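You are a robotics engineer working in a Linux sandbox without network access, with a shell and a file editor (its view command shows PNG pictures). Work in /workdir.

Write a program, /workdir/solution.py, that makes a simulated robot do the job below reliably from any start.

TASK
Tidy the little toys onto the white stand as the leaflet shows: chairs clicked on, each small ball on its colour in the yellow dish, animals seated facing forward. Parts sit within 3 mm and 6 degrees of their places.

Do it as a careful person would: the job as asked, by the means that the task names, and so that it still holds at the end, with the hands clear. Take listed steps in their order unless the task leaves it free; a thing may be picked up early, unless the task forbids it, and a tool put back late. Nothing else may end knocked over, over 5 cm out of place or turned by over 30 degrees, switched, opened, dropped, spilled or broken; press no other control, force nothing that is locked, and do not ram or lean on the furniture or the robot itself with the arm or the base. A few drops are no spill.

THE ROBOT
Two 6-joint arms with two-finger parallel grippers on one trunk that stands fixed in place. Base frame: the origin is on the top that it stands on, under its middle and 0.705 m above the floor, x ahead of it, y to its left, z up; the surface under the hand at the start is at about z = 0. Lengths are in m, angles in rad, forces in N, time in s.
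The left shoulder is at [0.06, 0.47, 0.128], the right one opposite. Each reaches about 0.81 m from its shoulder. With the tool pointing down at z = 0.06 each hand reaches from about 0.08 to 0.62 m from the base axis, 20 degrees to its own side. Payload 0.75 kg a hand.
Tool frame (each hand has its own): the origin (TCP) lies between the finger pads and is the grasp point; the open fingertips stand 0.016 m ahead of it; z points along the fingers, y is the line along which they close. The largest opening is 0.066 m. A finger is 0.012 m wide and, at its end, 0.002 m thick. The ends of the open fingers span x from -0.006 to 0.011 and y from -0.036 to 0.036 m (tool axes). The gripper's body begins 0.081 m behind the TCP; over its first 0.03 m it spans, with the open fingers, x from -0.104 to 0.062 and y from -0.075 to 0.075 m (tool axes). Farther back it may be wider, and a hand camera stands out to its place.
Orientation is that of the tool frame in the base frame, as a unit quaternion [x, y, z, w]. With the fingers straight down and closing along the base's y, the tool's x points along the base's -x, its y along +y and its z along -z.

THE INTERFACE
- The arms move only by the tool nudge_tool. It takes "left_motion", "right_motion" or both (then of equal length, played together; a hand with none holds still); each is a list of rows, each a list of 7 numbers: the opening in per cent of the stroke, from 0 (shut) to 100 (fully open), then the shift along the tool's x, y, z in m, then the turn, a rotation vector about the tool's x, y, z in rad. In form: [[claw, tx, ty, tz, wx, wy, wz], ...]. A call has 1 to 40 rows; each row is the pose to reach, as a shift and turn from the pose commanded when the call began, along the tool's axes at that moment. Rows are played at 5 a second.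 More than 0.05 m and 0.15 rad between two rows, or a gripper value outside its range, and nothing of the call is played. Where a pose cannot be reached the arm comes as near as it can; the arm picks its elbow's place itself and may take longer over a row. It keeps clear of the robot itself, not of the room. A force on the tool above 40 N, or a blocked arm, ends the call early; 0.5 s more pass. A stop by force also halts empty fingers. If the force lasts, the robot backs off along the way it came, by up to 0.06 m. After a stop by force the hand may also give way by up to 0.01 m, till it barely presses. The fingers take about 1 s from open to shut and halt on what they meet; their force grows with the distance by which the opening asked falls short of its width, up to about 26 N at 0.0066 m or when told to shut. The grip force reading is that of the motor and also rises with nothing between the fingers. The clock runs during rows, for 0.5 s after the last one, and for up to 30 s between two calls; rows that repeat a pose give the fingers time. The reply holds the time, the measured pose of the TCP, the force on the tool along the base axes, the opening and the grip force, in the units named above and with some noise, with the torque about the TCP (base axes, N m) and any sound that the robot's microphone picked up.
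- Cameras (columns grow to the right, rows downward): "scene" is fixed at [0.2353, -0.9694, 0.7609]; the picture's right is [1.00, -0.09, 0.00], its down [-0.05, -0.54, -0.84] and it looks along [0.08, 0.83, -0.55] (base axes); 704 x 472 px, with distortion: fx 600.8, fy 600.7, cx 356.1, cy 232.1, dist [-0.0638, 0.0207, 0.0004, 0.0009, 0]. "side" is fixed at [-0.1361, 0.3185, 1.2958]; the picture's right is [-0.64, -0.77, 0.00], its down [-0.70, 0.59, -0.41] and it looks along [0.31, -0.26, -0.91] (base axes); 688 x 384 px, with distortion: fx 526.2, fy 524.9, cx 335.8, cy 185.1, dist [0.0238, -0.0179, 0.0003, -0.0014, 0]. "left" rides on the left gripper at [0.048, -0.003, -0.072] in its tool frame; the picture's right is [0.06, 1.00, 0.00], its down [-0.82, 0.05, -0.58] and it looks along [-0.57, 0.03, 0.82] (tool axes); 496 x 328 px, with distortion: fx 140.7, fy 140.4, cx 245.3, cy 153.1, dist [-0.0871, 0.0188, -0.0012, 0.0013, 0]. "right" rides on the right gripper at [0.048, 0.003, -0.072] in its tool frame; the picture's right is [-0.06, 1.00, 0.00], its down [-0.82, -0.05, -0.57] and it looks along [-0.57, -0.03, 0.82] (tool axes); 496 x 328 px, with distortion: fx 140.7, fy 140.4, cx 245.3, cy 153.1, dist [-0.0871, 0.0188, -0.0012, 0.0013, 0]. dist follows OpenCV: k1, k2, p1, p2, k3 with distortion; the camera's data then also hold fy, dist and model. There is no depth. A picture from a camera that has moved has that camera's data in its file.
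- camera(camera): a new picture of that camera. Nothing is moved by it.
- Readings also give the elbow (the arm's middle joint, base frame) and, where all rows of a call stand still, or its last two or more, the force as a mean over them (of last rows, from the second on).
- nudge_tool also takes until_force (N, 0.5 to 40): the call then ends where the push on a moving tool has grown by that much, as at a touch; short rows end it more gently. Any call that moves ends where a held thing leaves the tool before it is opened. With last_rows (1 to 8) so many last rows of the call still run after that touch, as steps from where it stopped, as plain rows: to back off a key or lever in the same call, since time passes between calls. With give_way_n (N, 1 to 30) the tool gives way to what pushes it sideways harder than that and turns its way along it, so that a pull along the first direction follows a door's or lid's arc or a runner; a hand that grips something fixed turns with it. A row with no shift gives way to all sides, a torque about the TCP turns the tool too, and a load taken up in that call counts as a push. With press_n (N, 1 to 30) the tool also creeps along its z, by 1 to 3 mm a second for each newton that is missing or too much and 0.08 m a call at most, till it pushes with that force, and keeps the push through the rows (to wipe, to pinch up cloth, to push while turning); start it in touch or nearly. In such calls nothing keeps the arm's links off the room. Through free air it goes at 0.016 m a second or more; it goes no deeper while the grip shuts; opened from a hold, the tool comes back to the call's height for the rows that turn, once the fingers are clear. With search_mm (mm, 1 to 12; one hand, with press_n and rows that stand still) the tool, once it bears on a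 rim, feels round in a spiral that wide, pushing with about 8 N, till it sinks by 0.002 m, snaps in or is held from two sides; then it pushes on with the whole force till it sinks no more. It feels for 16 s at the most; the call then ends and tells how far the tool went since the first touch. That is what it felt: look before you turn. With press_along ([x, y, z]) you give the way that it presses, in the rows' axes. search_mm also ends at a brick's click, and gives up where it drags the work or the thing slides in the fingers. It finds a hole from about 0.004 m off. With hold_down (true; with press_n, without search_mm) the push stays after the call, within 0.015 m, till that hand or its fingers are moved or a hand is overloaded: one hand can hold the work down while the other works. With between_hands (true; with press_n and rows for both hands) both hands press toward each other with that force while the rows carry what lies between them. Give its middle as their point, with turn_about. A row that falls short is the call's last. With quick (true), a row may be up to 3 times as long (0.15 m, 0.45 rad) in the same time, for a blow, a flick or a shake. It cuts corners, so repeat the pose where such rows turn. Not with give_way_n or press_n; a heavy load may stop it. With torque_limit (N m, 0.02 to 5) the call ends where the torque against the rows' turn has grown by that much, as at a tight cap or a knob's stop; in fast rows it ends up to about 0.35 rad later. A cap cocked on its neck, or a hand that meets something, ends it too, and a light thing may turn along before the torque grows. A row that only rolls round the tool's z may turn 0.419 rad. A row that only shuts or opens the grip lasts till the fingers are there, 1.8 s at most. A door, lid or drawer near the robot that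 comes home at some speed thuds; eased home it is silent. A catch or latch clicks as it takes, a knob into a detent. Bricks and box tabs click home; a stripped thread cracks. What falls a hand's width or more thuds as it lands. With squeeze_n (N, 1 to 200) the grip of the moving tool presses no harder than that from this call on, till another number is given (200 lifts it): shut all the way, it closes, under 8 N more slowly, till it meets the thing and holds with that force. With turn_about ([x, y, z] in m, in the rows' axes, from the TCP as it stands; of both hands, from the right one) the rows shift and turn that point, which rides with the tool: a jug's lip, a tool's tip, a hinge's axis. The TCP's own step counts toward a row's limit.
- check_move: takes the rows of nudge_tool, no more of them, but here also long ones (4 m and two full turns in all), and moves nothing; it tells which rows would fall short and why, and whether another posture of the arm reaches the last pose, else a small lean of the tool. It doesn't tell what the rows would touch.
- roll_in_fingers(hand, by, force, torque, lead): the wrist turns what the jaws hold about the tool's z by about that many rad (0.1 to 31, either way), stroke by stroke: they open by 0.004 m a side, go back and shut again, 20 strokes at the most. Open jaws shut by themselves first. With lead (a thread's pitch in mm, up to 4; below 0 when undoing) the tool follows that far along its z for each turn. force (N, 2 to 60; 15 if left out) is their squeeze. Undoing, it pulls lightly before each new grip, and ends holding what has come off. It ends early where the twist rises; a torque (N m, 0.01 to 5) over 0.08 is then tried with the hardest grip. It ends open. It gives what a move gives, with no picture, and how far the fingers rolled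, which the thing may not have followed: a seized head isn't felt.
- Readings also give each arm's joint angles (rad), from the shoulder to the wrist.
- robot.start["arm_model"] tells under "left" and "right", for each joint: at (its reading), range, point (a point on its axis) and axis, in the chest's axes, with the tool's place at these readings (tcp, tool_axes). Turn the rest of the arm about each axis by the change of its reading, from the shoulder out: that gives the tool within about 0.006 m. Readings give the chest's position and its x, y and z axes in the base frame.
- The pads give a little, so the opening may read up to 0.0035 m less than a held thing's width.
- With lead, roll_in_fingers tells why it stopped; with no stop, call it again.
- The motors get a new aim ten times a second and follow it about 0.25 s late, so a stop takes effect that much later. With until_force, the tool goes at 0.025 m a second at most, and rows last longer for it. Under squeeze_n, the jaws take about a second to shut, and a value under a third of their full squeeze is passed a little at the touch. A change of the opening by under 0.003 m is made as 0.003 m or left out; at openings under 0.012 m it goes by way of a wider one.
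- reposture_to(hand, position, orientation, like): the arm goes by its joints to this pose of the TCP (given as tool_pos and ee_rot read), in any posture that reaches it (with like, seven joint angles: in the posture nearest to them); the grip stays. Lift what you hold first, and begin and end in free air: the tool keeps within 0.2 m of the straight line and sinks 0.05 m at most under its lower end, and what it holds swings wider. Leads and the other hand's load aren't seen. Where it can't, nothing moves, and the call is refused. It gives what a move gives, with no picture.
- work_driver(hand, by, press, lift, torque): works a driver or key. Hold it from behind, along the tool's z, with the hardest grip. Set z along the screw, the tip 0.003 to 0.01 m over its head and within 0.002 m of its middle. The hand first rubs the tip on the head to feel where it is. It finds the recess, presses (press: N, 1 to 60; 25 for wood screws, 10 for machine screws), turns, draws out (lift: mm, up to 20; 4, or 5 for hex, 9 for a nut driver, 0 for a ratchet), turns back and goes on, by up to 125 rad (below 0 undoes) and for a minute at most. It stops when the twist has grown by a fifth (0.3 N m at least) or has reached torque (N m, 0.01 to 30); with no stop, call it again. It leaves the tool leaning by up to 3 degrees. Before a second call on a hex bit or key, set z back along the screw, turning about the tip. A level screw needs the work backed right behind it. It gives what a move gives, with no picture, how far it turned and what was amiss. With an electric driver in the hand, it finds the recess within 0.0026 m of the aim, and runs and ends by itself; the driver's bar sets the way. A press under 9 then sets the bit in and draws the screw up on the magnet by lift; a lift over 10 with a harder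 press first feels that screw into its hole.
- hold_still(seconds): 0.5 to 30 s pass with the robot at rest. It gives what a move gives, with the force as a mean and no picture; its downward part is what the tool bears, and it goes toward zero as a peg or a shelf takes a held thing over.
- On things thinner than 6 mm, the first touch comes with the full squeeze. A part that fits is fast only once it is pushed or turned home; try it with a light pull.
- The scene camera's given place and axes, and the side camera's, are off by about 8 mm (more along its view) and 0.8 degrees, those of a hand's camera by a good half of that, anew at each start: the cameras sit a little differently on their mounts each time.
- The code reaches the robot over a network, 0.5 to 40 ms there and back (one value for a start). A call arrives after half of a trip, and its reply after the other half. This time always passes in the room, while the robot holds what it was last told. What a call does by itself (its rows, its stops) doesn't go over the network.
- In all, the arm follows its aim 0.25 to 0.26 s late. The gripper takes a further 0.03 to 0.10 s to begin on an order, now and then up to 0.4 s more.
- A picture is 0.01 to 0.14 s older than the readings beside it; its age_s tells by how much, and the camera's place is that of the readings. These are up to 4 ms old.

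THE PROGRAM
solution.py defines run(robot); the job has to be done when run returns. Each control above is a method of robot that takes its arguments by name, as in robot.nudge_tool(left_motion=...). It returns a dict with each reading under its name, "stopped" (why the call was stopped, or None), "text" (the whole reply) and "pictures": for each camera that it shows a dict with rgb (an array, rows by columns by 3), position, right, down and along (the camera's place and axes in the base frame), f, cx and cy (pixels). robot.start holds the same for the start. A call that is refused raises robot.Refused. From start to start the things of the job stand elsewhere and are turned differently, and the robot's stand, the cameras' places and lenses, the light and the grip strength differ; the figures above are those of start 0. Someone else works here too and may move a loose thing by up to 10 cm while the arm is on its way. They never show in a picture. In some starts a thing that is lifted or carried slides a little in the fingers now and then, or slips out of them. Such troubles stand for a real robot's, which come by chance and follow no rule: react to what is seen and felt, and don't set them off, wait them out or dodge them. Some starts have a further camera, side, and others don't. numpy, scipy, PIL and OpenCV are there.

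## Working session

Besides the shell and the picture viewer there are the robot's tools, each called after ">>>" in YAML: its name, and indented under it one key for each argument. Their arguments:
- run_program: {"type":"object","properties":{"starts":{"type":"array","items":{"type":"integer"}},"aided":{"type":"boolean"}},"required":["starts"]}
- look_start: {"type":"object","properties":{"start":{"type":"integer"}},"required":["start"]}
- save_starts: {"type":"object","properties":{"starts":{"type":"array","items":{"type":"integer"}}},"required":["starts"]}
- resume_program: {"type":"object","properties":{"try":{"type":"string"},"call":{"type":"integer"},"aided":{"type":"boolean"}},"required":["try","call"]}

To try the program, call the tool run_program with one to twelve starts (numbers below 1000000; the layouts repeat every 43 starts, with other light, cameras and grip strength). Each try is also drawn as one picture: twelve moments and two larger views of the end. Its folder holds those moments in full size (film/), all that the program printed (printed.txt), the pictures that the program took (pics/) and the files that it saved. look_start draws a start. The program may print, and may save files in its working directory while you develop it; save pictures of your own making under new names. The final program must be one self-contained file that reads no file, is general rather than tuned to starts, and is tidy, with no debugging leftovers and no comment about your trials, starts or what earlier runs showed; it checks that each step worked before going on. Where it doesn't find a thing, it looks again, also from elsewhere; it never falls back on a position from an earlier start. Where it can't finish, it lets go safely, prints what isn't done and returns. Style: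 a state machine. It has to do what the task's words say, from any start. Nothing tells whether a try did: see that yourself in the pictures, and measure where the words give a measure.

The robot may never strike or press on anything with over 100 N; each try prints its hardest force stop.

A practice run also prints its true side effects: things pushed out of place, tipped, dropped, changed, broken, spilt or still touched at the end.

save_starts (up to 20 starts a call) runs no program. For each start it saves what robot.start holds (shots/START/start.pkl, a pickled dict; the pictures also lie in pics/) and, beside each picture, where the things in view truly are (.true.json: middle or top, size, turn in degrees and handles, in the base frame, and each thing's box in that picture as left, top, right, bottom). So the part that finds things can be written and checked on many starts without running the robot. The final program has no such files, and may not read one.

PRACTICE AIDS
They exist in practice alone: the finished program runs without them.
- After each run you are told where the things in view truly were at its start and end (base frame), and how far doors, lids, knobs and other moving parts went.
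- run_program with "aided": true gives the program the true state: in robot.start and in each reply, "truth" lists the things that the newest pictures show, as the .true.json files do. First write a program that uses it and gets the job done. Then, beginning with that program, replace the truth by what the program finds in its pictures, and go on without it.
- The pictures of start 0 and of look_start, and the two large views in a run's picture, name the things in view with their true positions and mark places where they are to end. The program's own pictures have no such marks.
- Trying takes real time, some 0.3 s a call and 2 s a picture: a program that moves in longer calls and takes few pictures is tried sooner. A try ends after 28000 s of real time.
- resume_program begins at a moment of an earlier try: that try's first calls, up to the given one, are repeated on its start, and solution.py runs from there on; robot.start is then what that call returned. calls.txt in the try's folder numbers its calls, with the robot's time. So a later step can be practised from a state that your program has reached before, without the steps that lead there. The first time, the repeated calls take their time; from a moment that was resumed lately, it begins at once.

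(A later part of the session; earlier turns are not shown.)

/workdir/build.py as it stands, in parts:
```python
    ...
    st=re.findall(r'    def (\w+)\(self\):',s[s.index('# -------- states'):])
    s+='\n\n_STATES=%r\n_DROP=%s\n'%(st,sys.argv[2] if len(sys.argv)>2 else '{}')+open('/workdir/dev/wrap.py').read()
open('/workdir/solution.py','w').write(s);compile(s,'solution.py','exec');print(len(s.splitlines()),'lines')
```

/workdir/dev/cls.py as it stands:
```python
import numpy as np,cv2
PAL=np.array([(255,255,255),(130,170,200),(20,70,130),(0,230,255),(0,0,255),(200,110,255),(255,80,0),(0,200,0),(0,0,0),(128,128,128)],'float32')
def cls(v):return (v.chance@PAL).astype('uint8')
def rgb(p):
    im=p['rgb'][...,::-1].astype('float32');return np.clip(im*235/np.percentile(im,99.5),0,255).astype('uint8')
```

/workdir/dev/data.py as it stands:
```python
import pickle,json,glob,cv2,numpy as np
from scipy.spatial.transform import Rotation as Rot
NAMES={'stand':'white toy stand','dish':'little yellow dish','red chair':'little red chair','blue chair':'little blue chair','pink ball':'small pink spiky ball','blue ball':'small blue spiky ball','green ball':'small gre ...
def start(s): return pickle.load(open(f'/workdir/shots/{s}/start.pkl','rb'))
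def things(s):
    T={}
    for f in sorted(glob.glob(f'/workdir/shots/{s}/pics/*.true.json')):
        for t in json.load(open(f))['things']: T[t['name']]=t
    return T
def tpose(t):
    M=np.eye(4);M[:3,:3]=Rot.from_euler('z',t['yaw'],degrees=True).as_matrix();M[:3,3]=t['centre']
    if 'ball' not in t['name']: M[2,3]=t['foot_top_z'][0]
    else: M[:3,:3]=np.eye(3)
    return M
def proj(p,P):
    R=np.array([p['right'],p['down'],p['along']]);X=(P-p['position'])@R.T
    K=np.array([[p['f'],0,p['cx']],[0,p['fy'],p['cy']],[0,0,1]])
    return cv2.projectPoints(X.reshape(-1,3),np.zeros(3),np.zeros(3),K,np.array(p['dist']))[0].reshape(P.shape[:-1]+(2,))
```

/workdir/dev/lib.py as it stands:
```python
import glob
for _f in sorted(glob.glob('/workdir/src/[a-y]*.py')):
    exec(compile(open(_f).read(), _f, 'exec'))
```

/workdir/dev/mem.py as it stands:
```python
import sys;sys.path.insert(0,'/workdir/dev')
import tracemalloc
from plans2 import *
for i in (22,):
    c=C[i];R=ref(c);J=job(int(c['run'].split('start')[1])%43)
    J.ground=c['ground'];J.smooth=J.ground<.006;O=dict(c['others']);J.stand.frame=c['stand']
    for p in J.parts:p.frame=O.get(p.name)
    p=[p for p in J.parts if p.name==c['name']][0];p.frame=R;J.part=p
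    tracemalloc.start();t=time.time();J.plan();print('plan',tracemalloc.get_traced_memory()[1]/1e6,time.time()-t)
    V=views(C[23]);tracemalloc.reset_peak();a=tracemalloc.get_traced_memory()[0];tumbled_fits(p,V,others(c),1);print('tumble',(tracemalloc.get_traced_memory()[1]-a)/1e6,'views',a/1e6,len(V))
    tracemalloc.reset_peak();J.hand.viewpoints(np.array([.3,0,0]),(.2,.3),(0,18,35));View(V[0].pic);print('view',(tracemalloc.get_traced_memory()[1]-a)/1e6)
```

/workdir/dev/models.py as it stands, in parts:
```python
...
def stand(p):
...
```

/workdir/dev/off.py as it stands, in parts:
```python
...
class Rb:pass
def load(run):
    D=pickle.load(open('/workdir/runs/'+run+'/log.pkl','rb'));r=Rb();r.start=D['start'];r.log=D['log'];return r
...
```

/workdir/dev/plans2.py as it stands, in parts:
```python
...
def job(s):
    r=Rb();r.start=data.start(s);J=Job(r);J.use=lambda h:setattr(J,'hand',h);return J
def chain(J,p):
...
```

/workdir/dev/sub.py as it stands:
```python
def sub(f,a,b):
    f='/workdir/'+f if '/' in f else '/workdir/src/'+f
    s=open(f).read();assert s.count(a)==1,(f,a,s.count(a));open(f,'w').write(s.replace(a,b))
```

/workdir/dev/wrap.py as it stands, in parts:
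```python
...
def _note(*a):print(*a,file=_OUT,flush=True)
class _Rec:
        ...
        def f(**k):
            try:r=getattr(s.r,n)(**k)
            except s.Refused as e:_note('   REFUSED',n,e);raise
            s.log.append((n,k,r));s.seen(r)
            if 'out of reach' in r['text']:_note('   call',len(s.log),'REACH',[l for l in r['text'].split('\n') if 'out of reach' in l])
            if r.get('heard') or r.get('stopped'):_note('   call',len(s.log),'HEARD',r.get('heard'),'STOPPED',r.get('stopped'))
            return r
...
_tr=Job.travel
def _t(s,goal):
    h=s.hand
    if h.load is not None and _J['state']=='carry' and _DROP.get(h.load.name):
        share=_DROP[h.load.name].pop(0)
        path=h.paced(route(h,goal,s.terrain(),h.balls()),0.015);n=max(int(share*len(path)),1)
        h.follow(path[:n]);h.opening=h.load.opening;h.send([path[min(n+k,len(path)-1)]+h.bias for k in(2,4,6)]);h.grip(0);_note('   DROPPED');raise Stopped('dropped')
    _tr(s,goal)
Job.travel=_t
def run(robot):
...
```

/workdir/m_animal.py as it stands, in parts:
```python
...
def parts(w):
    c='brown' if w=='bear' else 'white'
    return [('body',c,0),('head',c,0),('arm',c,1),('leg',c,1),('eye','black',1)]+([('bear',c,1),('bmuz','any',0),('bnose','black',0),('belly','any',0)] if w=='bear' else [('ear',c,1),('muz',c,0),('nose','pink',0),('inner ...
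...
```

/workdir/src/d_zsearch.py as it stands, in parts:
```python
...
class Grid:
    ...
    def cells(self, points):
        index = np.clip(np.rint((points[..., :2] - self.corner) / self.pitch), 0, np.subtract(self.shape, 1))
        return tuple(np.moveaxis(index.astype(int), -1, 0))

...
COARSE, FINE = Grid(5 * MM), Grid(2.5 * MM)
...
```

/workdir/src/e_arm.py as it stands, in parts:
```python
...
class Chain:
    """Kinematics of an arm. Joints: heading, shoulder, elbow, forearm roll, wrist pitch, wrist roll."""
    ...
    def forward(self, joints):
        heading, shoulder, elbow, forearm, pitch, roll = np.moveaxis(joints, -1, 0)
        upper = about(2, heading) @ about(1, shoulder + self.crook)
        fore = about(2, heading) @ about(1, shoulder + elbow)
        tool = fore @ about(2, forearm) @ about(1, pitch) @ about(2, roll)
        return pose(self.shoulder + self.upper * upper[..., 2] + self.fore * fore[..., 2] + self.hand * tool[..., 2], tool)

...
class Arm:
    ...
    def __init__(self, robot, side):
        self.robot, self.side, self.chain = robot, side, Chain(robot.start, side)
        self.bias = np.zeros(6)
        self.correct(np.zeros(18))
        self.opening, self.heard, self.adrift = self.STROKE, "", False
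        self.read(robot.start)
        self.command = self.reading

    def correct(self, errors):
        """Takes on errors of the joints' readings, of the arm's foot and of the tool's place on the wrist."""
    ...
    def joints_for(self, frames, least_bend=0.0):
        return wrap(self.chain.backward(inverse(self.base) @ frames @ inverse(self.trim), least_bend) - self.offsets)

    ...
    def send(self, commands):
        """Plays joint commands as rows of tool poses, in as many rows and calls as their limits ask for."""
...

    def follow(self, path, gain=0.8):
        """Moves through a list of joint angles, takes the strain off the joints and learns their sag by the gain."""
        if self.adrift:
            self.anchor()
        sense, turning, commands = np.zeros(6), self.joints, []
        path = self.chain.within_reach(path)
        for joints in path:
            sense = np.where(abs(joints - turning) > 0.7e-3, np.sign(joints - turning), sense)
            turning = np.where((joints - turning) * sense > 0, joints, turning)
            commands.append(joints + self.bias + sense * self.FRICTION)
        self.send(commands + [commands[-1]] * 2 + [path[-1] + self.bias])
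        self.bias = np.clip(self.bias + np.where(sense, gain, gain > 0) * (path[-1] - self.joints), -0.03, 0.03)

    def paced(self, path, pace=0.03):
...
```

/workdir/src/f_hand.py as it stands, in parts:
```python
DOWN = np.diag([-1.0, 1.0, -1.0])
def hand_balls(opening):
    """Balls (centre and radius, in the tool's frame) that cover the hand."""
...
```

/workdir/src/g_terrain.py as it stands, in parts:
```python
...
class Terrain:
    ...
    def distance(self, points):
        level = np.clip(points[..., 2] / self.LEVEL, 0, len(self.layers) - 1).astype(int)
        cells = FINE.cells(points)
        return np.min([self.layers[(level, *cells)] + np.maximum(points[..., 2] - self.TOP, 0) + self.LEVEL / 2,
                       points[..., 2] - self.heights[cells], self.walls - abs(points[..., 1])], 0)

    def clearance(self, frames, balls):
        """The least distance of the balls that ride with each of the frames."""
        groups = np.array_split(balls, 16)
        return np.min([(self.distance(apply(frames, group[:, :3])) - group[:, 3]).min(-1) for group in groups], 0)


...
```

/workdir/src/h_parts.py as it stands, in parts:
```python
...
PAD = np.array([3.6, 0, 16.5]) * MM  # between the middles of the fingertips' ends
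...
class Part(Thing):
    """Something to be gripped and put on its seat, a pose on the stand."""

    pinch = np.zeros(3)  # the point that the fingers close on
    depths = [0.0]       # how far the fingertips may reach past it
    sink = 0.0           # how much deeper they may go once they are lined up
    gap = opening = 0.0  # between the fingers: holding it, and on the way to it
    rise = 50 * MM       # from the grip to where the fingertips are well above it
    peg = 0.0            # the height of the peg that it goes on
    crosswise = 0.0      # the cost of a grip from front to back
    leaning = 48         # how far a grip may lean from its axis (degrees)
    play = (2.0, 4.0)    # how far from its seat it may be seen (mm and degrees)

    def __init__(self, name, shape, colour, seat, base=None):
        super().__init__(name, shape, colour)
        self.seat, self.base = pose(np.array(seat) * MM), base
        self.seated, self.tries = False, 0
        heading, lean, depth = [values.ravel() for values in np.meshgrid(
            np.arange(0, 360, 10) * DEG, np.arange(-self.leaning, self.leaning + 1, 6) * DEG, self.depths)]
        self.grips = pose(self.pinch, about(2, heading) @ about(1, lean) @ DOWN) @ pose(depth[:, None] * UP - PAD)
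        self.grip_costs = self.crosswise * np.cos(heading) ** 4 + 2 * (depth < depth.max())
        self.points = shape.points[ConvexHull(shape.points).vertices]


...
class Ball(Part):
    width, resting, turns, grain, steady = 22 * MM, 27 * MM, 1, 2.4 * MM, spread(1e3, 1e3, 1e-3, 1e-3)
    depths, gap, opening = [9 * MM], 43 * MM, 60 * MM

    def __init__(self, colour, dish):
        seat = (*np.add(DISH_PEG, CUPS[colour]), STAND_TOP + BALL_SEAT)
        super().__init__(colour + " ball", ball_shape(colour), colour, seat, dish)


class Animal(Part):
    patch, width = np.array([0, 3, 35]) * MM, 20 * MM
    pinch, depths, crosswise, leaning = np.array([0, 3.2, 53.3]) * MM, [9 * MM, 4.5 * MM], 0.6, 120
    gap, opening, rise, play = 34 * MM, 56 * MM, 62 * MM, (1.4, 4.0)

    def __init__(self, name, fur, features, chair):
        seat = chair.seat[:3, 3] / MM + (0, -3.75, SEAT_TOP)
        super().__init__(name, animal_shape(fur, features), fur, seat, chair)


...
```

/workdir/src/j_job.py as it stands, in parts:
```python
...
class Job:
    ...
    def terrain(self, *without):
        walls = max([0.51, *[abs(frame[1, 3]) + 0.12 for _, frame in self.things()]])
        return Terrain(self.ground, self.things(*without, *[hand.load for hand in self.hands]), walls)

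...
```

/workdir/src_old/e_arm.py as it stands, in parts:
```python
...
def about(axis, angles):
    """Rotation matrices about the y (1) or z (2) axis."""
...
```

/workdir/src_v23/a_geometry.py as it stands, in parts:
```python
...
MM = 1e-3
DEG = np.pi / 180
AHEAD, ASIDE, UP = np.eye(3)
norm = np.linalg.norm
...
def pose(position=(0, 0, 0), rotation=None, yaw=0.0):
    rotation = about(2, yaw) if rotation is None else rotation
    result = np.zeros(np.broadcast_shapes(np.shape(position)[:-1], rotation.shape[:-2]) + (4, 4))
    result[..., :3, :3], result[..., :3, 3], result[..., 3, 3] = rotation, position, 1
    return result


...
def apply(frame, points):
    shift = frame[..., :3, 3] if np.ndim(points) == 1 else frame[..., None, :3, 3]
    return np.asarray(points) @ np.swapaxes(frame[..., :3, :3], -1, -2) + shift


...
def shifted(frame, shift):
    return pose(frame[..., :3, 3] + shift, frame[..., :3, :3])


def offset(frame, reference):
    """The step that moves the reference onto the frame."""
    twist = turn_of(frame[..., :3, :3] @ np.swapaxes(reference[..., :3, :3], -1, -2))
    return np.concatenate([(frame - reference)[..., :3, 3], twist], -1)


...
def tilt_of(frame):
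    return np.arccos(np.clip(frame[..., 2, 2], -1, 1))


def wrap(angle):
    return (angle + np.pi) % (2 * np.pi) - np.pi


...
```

```bash
cd /workdir && cat > dev/trav3.py <<'EOF'
import sys,glob,pickle,numpy as np
np.set_printoptions(precision=0,suppress=True,linewidth=220)
C=[c for f in sorted(glob.glob('/workdir/runs/%s*/follows.pkl'%sys.argv[1])) for c in pickle.load(open(f,'rb'))]
L=[c for c in C if c['gain']>0]
for c in L:c['d']=(c['got']-c['path'][-1]-c['bias'])
L=[c for c in L if abs(c['d'][[0,2,3,4,5]]).max()>.015]
print(len(L),len(C))
for c in L[:45]:
    p=c['path'];print(c['run'][4:],c['call'],c['state'],c['side'][0],len(p),'at',c['tool'][:3,3]*1e3,'got-cmd',c['d']*1e3,'bias',c['bias']*1e3,'last',(p[-1]-p[max(-2,-len(p))])*1e3,'q',c['got']*100)
EOF
python dev/trav3.py 025
```

```text
244 850
start3 1 survey r 17 at [ 228. -401.  251.] got-cmd [-21. -16.   5.  15.  -1. -19.] bias [0. 0. 0. 0. 0. 0.] last [-27. -51.  57.   0.  -7. -27.] q [ 37. -59. 203.   1. 170.  37.]
start3 2 survey l 7 at [454. 139. 227.] got-cmd [  5.  22. -20.  -4.  10.  -0.] bias [0. 0. 0. 0. 0. 0.] last [ 29.  35. -52. -17.   4.  26.] q [-64.  53.  81. -14. 170. -67.]
start3 19 survey l 79 at [275. 240. 214.] got-cmd [ 10. -15.   2. -15.   4.  18.] bias [ 2. -1. -6. -7. -1.  9.] last [  5.   0.   5.  -8.  -6. -44.] q [ -67.  -51.  224.  -32.   84. -253.]
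start3 28 survey l 54 at [229. 400. 254.] got-cmd [ 16. -13.   1. -13.  -4.  12.] bias [  4. -11.   2.  -4.  -7.   2.] last [ 14. -14.  14.  -8.  -3. -46.] q [-38. -60. 204.  -2. 168. -31.]
start3 38 survey r 46 at [302.  75. 203.] got-cmd [  1.  24. -30.  -3.  16.  -2.] bias [ -6.  -4.  -3.   5.  -0. -11.] last [  0.   3.   1.   0.  -0. -53.] q [ 116.   74.   55.   -4.  154. -200.]
start3 48 plan r 25 at [ 229. -400.  252.] got-cmd [-22.  -7.  -3.  15.  -4. -19.] bias [ -0. -17.  11.   4.  -8.  -0.] last [-26. -43.  52.   1.   3. -81.] q [ 37. -59. 203.   1. 170.  36.]
start3 73 release l 7 at [285. 168. 110.] got-cmd [  2. -13.  19.  -1. -17.  -1.] bias [ 1. -7.  1.  0. -2.  2.] last [  0.  -7. -11.   0.  18.  -0.] q [ -93.   10.  186.   -2.  113. -103.]
start3 75 approach l 40 at [257. 263.  84.] got-cmd [  1.  -5.  18.  -9. -21.   5.] bias [ -2.   9. -15.   1.  13.   2.] last [ -0.  29.  33.  -0. -62.   1.] q [-80. -11. 221.  -2. 104. 217.]
start3 78 approach l 3 at [258. 263.  64.] got-cmd [ -1.   2.  13.  -4. -20.   3.] bias [ -1.   6. -17.   7.  19.  -4.] last [ -0.  11.   9.   3. -20.  -4.] q [-80.  -7. 224.  -1.  97. 215.]
start3 80 approach l 5 at [259. 263.  36.] got-cmd [  3.   4.   7.  -8. -17.  11.] bias [  1.  -1. -14.   4.  20.  -3.] last [ -1.  10.   8.   1. -19.   1.] q [-80.  -1. 229.  -0.  86. 217.]
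start3 82 approach l 1 at [257. 264.  35.] got-cmd [  1.   4.   9.  -5. -18.   2.] bias [-2. -3. -8.  8. 18. -9.] last [0. 0. 0. 0. 0. 0.] q [-81.  -1. 229.  -0.  87. 215.]
start3 84 grasp l 14 at [256. 266.  88.] got-cmd [  1. -12.  15.  -2. -16.   1.] bias [-1. -4. -9.  6. 18. -6.] last [ 0. -5. -5. -0. 10.  0.] q [-81. -13. 221.   1. 105. 214.]
start3 90 lower l 1 at [277.  81.  75.] got-cmd [ -1.  -4.  14.   3. -16.  -2.] bias [  1.  -1. -10.  -2.  13.  -2.] last [0. 0. 0. 0. 0. 0.] q [-106.   38.  157.   -1.  119.  217.]
start3 91 lower l 1 at [278.  81.  74.] got-cmd [ -1.  -3.  16.   6. -20.  -1.] bias [  1.   1. -14.  -2.  16.   2.] last [0. 0. 0. 0. 0. 0.] q [-106.   38.  157.   -0.  118.  217.]
start3 92 lower l 1 at [277.  80.  74.] got-cmd [  0.  -1.  16.   3. -18.   1.] bias [  1.   2. -16.  -6.  18.   1.] last [0. 0. 0. 0. 0. 0.] q [-106.   38.  157.   -1.  118.  217.]
start3 94 lower l 1 at [276.  80.  72.] got-cmd [ -0.  -5.  17.   3. -20.  -1.] bias [ -0.   1. -16.  -5.  18.  -1.] last [0. 0. 0. 0. 0. 0.] q [-106.   39.  158.   -1.  118.  217.]
start3 95 lower l 1 at [277.  81.  71.] got-cmd [ -0.  -4.  17.   3. -16.   0.] bias [  0.   3. -17.  -3.  19.   1.] last [0. 0. 0. 0. 0. 0.] q [-106.   39.  158.   -1.  118.  217.]
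start3 100 release l 7 at [276.  81. 108.] got-cmd [ -0.  -6.  19.   5. -17.  -2.] bias [  0.   3. -17.  -3.  16.  -0.] last [  0.  -5. -11.   0.  16.  -0.] q [-106.   34.  152.   -1.  128.  217.]
start3 102 approach l 55 at [270. 411.  68.] got-cmd [ 14.   7.  13. -22. -22.  21.] bias [  0.   5. -19.  -5.  17.   2.] last [ -0.  37.  35.   1. -73.  -1.] q [ -27.  -29.  245.   -1.   98. -131.]
start3 105 approach l 3 at [269. 413.  55.] got-cmd [ 13.   5.  12. -22. -21.  27.] bias [-11.  -5. -14.  17.  21. -17.] last [  2.   7.  11.   2. -18.   3.] q [ -27.  -27.  249.   -1.   92. -129.]
start3 107 approach l 5 at [268. 413.  31.] got-cmd [ 12.   5.  11. -27. -20.  31.] bias [-12.  -5. -12.  21.  21. -25.] last [  0.  11.   7.   1. -18.  -2.] q [ -26.  -21.  253.   -2.   81. -129.]
start3 109 approach l 1 at [269. 414.  29.] got-cmd [ 13.   5.  11. -26. -25.  32.] bias [-12.  -5. -11.  26.  20. -30.] last [0. 0. 0. 0. 0. 0.] q [ -26.  -20.  253.   -1.   81. -130.]
start3 111 grasp l 11 at [266. 415.  72.] got-cmd [ 14. -14.  20. -22. -20.  29.] bias [-13.  -5. -11.  26.  22. -30.] last [ 0. -7. -5.  0. 12. -0.] q [ -26.  -33.  247.   -1.   99. -130.]
start3 113 carry l 46 at [379. 118.  87.] got-cmd [  3.  -0.  16.  -4. -11.   3.] bias [-14.  10. -18.  23.  20. -29.] last [-10.  14. -18.   0.   4.  51.] q [-84.  47. 138.   2. 130. 168.]
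start3 116 lower l 3 at [383. 118.  70.] got-cmd [  4.   2.  16.  -5. -14.   3.] bias [ -5.   2. -17.   8.  13.  -8.] last [  4.   4.   9.  -5. -17.   7.] q [-83.  49. 141.   1. 124. 169.]
start3 117 lower l 1 at [382. 118.  74.] got-cmd [  1.  -5.  17.  -1. -12.  -1.] bias [ -4.  -1. -16.   5.  14.  -4.] last [0. 0. 0. 0. 0. 0.] q [-84.  48. 141.   1. 125. 169.]
start3 118 lower l 1 at [382. 118.  73.] got-cmd [  2.  -7.  20.  -7. -15.   1.] bias [ -1.   1. -17.   4.  13.   1.] last [0. 0. 0. 0. 0. 0.] q [-84.  48. 142.   1. 124. 169.]
start3 119 lower l 1 at [383. 118.  72.] got-cmd [  1.  -5.  19.  -4. -15.  -1.] bias [ -2.   4. -20.   5.  14.  -1.] last [0. 0. 0. 0. 0. 0.] q [-84.  48. 142.   2. 124. 169.]
start3 120 lower l 1 at [383. 119.  72.] got-cmd [  1.  -5.  20.  -3. -13.   1.] bias [ -1.   4. -19.   4.  15.   1.] last [0. 0. 0. 0. 0. 0.] q [-84.  48. 142.   2. 124. 169.]
start3 122 lower l 1 at [382. 118.  68.] got-cmd [  2.  -3.  19.  -6. -16.   1.] bias [ -1.   5. -20.   3.  13.  -1.] last [0. 0. 0. 0. 0. 0.] q [-84.  49. 142.   1. 124. 169.]
start3 123 lower l 1 at [382. 119.  68.] got-cmd [  2.  -3.  22.  -5. -18.   1.] bias [ -2.   4. -19.   4.  14.  -1.] last [0. 0. 0. 0. 0. 0.] q [-83.  49. 142.   1. 124. 169.]
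start3 124 lower l 1 at [383. 118.  69.] got-cmd [  2.  -6.  25.  -2. -24.   2.] bias [ -2.   4. -22.   4.  16.  -1.] last [0. 0. 0. 0. 0. 0.] q [-83.  49. 142.   2. 123. 169.]
start3 125 lower l 1 at [381. 119.  69.] got-cmd [  2.  -5.  26.  -6. -19.   4.] bias [ -2.   5. -25.   2.  24.  -2.] last [0. 0. 0. 0. 0. 0.] q [-83.  48. 142.   1. 124. 169.]
start3 127 lower l 1 at [382. 119.  69.] got-cmd [  3.  -5.  22.  -7. -15.   6.] bias [ -2.   5. -26.   4.  22.  -4.] last [0. 0. 0. 0. 0. 0.] q [-83.  49. 142.   1. 124. 169.]
start3 128 lower l 1 at [382. 119.  69.] got-cmd [  2.  -2.  18.  -4. -12.   5.] bias [ -3.   5. -22.   5.  19.  -5.] last [0. 0. 0. 0. 0. 0.] q [-84.  49. 141.   1. 124. 169.]
start3 133 release l 6 at [383. 118.  90.] got-cmd [  2.  -0.  16.  -7. -14.   5.] bias [ -2.   4. -18.   5.  16.  -5.] last [  0.  -5. -10.  -0.  15.   0.] q [-83.  47. 138.   0. 130. 170.]
start3 135 plan l 38 at [227. 405. 253.] got-cmd [ 35. -32.  26. -20. -16.  32.] bias [ -2.   1. -17.   7.  14.  -5.] last [ 10. -25.  29.  -0.  -4. -49.] q [-37. -61. 204.  -1. 169. -30.]
start3 137 approach r 24 at [ 462. -123.   78.] got-cmd [ -1.  19. -22.   7.  10.  -1.] bias [ 18.   3.   5. -11.   1.  15.] last [  0.   8.  41.   0. -50.   0.] q [ 71.  70. 102.  -1. 146. -34.]
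start3 139 approach r 3 at [ 465. -130.   62.] got-cmd [ -5.  21. -17.   8.   9.  -5.] bias [  5. -15.  19.  -7.  -7.   4.] last [ -4.  -1.  15.   1. -18.  -4.] q [ 70.  70. 107.  -1. 140. -36.]
start3 143 approach r 1 at [ 465. -130.   38.] got-cmd [ -3.  14. -12.  11.  17.  -4.] bias [  3. -14.   8.  -9.  -7.   5.] last [0. 0. 0. 0. 0. 0.] q [ 70.  71. 113.  -1. 132. -36.]
start3 149 carry r 31 at [403. 148. 116.] got-cmd [ -3.  25. -26.   3.  18.  -5.] bias [  2. -15.   4.  -7.  -2.   2.] last [  0.   0.  28.  -1. -28.   2.] q [107.  92.  66.  -5.  85.   6.]
start3 155 lower r 1 at [403. 150.  75.] got-cmd [ -3.  16. -19.   4.  16.  -7.] bias [  3. -14.  -1.  -5.  -9.   6.] last [0. 0. 0. 0. 0. 0.] q [107.  93.  78.  -5.  70.   6.]
start3 156 lower r 1 at [401. 146.  67.] got-cmd [ -3.  13. -13.   4.  17.  -4.] bias [  3. -15.  19.  -5. -12.   7.] last [0. 0. 0. 0. 0. 0.] q [107.  93.  79.  -5.  71.   7.]
start3 157 lower r 1 at [402. 148.  69.] got-cmd [ -3.  15. -17.   3.  14.  -6.] bias [  3. -13.  14.  -4. -16.   5.] last [0. 0. 0. 0. 0. 0.] q [107.  93.  79.  -5.  69.   6.]
start3 158 lower r 1 at [402. 147.  69.] got-cmd [ -3.  15. -18.   1.  19.  -5.] bias [  3. -15.  17.  -3. -16.   6.] last [0. 0. 0. 0. 0. 0.] q [107.  93.  79.  -5.  70.   6.]
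```

```bash
cd /workdir && cat > dev/trav4.py <<'EOF'
import sys;sys.path.insert(0,'/workdir/dev')
from off import *
import glob
r=Rb();r.start=data.start(0);CH={s:Chain(r.start,s) for s in('left','right')}
C=[c for f in sorted(glob.glob('/workdir/runs/%s*/follows.pkl'%sys.argv[1])) for c in pickle.load(open(f,'rb'))]
for c in C:c['d']=c['got']-c['path'][-1]-c['bias'];c['far']=norm((c['path'][-1]-c['start'])[:5])
W=np.array([1,1,1,.3,.3,0])
def kern(c,s,p0):
    M=[m for m in C if m['run']==c['run'] and m['side']==c['side'] and m['call']<c['call'] and m['gain']>.5]
    w=np.array([1/(1+(norm((m['got']-c['path'][-1])*W)/s)**2)**2 for m in M]);return -(w@np.array([m['d'] for m in M]))/(w.sum()+p0)
def ev(name,f):
    L=[c for c in C if c['state'] in('approach','carry') and c['far']>.3]
    e=np.array([offset(CH[c['side']].forward(c['path'][-1]+c['d']+f(c)),CH[c['side']].forward(c['path'][-1]))[:3] for c in L])*1e3
    print(name,len(L),'xy',np.percentile(np.hypot(e[:,0],e[:,1]),[50,90,97,100]),'z',np.percentile(e[:,2],[0,3,10,50,90,100]))
ev('bias',lambda c:c['bias']);ev('zero',lambda c:0);ev('half',lambda c:c['bias']/2)
for s in(.2,.4,.8):
    for p0 in(.01,.3):ev('kern %s %s'%(s,p0),lambda c:kern(c,s,p0))
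EOF
python dev/trav4.py 025
```

```text
bias 86 xy [ 2.   5.5 10.5 16.7] z [-15.8 -14.9  -8.1  -3.4   2.2   5.8]
zero 86 xy [1.6 3.1 3.6 4.1] z [-19.7 -12.3  -9.   -4.6  -1.3   0.2]
half 86 xy [1.7 3.6 6.  8.6] z [-12.5 -11.2  -9.   -3.9  -0.4   1.6]
kern 0.2 0.01 86 xy [1.4 2.7 3.  4.1] z [-13.7  -7.2  -4.4  -1.3   1.8   7.4]
kern 0.2 0.3 86 xy [1.4 2.8 3.1 4. ] z [-14.   -8.9  -6.1  -2.5   0.8   6.2]
kern 0.4 0.01 86 xy [1.3 2.6 2.9 4. ] z [-14.2  -7.   -4.3  -1.3   2.    7.4]
kern 0.4 0.3 86 xy [1.4 2.6 2.9 4. ] z [-14.3  -7.6  -5.   -1.7   1.5   7.1]
kern 0.8 0.01 86 xy [1.3 2.6 2.9 3.9] z [-14.3  -7.5  -4.6  -1.4   1.7   7.3]
kern 0.8 0.3 86 xy [1.3 2.6 2.9 3.9] z [-14.4  -7.6  -4.8  -1.6   1.5   7.2]
```

```bash
cd /workdir && python - <<'EOF'
import sys;sys.path.insert(0,'/workdir/dev')
from sub import sub
sub('e_arm.py','''        self.command = self.reading

    def correct(''','''        self.command, self.memory = self.reading, [(self.joints, self.bias)]

    def correct(''')
sub('e_arm.py','''    def follow(self, path, gain=0.8):''','''    def bias_at(self, joints):
        """What makes up for the joints' sag: nearby as it is now, farther off as it was in like postures."""
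        if norm((joints - self.joints)[:3]) < 0.4:
            return self.bias
        postures, biases = map(np.array, zip(*self.memory))
        return np.average(biases, 0, (0.16 + norm((postures - joints)[:, :3], axis=1) ** 2) ** -2)

    def follow(self, path, gain=0.8):''')
sub('e_arm.py','''        for joints in path:
            sense''','''        biases = np.linspace(self.bias, self.bias_at(path[-1]), len(path))
        for joints, bias in zip(path, biases):
            sense''')
sub('e_arm.py','''            commands.append(joints + self.bias + sense * self.FRICTION)
        self.send(commands + [commands[-1]] * 2 + [path[-1] + self.bias])
        self.bias = np.clip(self.bias + np.where(sense, gain, gain > 0) * (path[-1] - self.joints), -0.03, 0.03)
''','''            commands.append(joints + bias + sense * self.FRICTION)
        self.send(commands + [commands[-1]] * 2 + [path[-1] + biases[-1]])
        self.bias = np.clip(biases[-1] + np.where(sense, gain, gain > 0) * (path[-1] - self.joints), -0.03, 0.03)
        if gain > 0.5:
            self.memory.append((self.joints, self.bias))
''')
sub('h_parts.py','''    depths = [0.0]       # how far the fingertips may reach past it
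''','''    holds = [(0, 0)]     # how far below it they may close instead, and how far their tips go past (mm); the best first
''')
sub('h_parts.py','''        heading, lean, depth = [values.ravel() for values in np.meshgrid(
            np.arange(0, 360, 10) * DEG, np.arange(-self.leaning, self.leaning + 1, 6) * DEG, self.depths)]
        self.grips = pose(self.pinch, about(2, heading) @ about(1, lean) @ DOWN) @ pose(depth[:, None] * UP - PAD)
        self.grip_costs = self.crosswise * np.cos(heading) ** 4 + 2 * (depth < depth.max())
''','''        heading, lean, hold = [values.ravel() for values in np.meshgrid(
            np.arange(0, 360, 10) * DEG, np.arange(-self.leaning, self.leaning + 1, 6) * DEG, range(len(self.holds)))]
        below, depth = np.array(self.holds)[hold].T[..., None] * MM * UP
        self.grips = pose(self.pinch - below, about(2, heading) @ about(1, lean) @ DOWN) @ pose(depth - PAD)
        self.grip_costs = self.crosswise * np.cos(heading) ** 4 + 2 * hold
''')
sub('h_parts.py','''    depths, gap, opening = [9 * MM], 43 * MM, 60 * MM''','''    holds, gap, opening = [(0, 9)], 43 * MM, 60 * MM''')
sub('h_parts.py','''    pinch, depths, crosswise, leaning = np.array([0, 3.2, 53.3]) * MM, [9 * MM, 4.5 * MM], 0.6, 120
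    gap, opening, rise, play = 34 * MM,''','''    pinch, holds, crosswise, leaning = np.array([0, 3.2, 53.3]) * MM, [(0, 9), (0, 4.5), (29, 8)], 0.6, 120
    gap, opening, rise, play = 36 * MM,''')
EOF
grep -h "^   gap" runs/02[345]*/notes.txt | awk '{print $2}' | awk '$1<40 && $1>29' | sort -n | sed -n '1p;$p'; python dev/plans2.py; python dev/mem.py
```

```text
31.7
35.5
0 024_start0 red chair tilt 12 [199.3 185.3  21.7]  l rel6 abs6 d-0.0 (0.2s)
1 024_start0 bear tilt 111 [295.9 135.8  19.4]  NONE (2.7s)
16 024_start34 blue chair tilt 14 [229.7 202.8  25.2]  l rel6 abs10 d-0.0 (0.2s)
22 024_start35 bear tilt 89 [506.8 102.9  19.7]  l rel96 abs7 d9.0 ->L r rel42 abs48 d9.0 (5.3s)
38 024_start38 bear tilt 91 [397.4 107.   16.4]  NONE (2.8s)
50 024_start40 rabbit tilt 82 [351.8  44.1  81.4]  l rel48 abs34 d9.0 ->U l rel12 abs12 d9.0 (3.0s)
57 024_start41 blue chair tilt 18 [179.5 182.8  20.9]  l rel12 abs6 d-0.0 (0.2s)
59 024_start41 bear tilt 122 [406.5   8.1  59.1]  NONE (2.9s)
68 024_start42 rabbit tilt 78 [350.5 -89.7  27.8]  r rel54 abs24 d9.0 ->U l rel18 abs18 d9.0 (3.0s)
70 024_start42 bear tilt 93 [516.1 -84.4  16.4]  NONE (2.8s)
88 024_start54 rabbit tilt 71 [ 281.9 -102.1   31. ]  r rel36 abs35 d9.0 (0.2s)
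plan 216.276567 2.9341137409210205
tumble 48.476911 views 167.733999 9
view 40.366287
```

```bash
cd /workdir && OMP_NUM_THREADS=1 python dev/upto.py 025_start3 272; cat > /tmp/q.py <<'EOF'
import sys;sys.path.insert(0,'/workdir/dev')
from plans2 import *
S=pickle.load(open('/tmp/state.pkl','rb'));F=S['frames'];J=job(3);J.ground,J.smooth=S['ground'],S['smooth'];J.stand.frame=F['stand']
for p in J.parts:p.frame=F[p.name]
p=J.parts[-2];R=p.frame;print(R[:3,3]);J.part=p;t=J.terrain(p)
G=R@p.grips;lean=np.pi-tilt_of(G);sl=abs(G[:,2,1]);B=hand_balls(p.opening);cl=t.clearance(G,B);ok=(lean<56*DEG)&(sl<.35)
room=np.max([np.minimum(*[h.chain.room(h.joints_for(shifted(G,UP*l))) for l in(0,p.rise)]) for h in J.hands],0)
for h in range(3):
    m=ok&(room>.04)&(p.grip_costs//2==h);k=np.flatnonzero(m)[cl[m].argmax()];d=t.distance(apply(G[k],B[:,:3]))-B[:,3];print(h,m.sum(),cl[k]*1e3,B[d.argmin()]*1e3,lean[k]/DEG)
print(chain(J,p))
k=FINE.cells(apply(R,p.pinch));print((J.ground[k[0]-8:k[0]+30:2,k[1]]*1e3).round())
EOF
python /tmp/q.py
```

```text
[0.5 0.  0. ]
0 34 -33.09191151915817 [ -1.4 -28.   16.5   0. ] 13.017783296170062
1 33 -27.122634815785958 [ -1.4 -28.   16.5   0. ] 15.627939964091503
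2 29 -3.3316646062164534 [ 8.6 30.  16.5  0. ] 11.103393955756049
 NONE (2.3s)
[  5.   5.   5.   5.   5.   5.   5.   5.  26.  37.  48.  59.  70.  81.  92. 103. 114. 125. 136.]
```

```bash
cd /workdir && python - <<'EOF'
import sys;sys.path.insert(0,'/workdir/dev')
from sub import sub
sub('h_parts.py','''    holds = [(0, 0)]     # how far below it they may close instead, and how far their tips go past (mm); the best first
''','''    depths = [0.0]       # how far the fingertips may reach past it
''')
sub('h_parts.py','''        heading, lean, hold = [values.ravel() for values in np.meshgrid(
            np.arange(0, 360, 10) * DEG, np.arange(-self.leaning, self.leaning + 1, 6) * DEG, range(len(self.holds)))]
        below, depth = np.array(self.holds)[hold].T[..., None] * MM * UP
        self.grips = pose(self.pinch - below, about(2, heading) @ about(1, lean) @ DOWN) @ pose(depth - PAD)
        self.grip_costs = self.crosswise * np.cos(heading) ** 4 + 2 * hold
''','''        heading, lean, depth = [values.ravel() for values in np.meshgrid(
            np.arange(0, 360, 10) * DEG, np.arange(-self.leaning, self.leaning + 1, 6) * DEG, self.depths)]
        self.grips = pose(self.pinch, about(2, heading) @ about(1, lean) @ DOWN) @ pose(depth[:, None] * UP - PAD)
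        self.grip_costs = self.crosswise * np.cos(heading) ** 4 + 2 * (depth < depth.max())
''')
sub('h_parts.py','''    holds, gap, opening = [(0, 9)], 43 * MM, 60 * MM''','''    depths, gap, opening = [9 * MM], 43 * MM, 60 * MM''')
sub('h_parts.py','''    pinch, holds, crosswise, leaning = np.array([0, 3.2, 53.3]) * MM, [(0, 9), (0, 4.5), (29, 8)], 0.6, 120
    gap, opening, rise, play = 36 * MM,''','''    pinch, depths, crosswise, leaning = np.array([0, 3.2, 53.3]) * MM, [9 * MM, 4.5 * MM], 0.6, 120
    gap, opening, rise, play = 34 * MM,''')
sub('dev/wrap.py','''    _tr(s,goal)
''','''    _tr(s,goal);e=offset(h.tool,goal)/_U
    if _J['state'] in('approach','carry') and abs(e[:3]).max()>5:_note('   TRAVEL off',e)
''')
EOF
python build.py dev
```

```text
1811 lines
```

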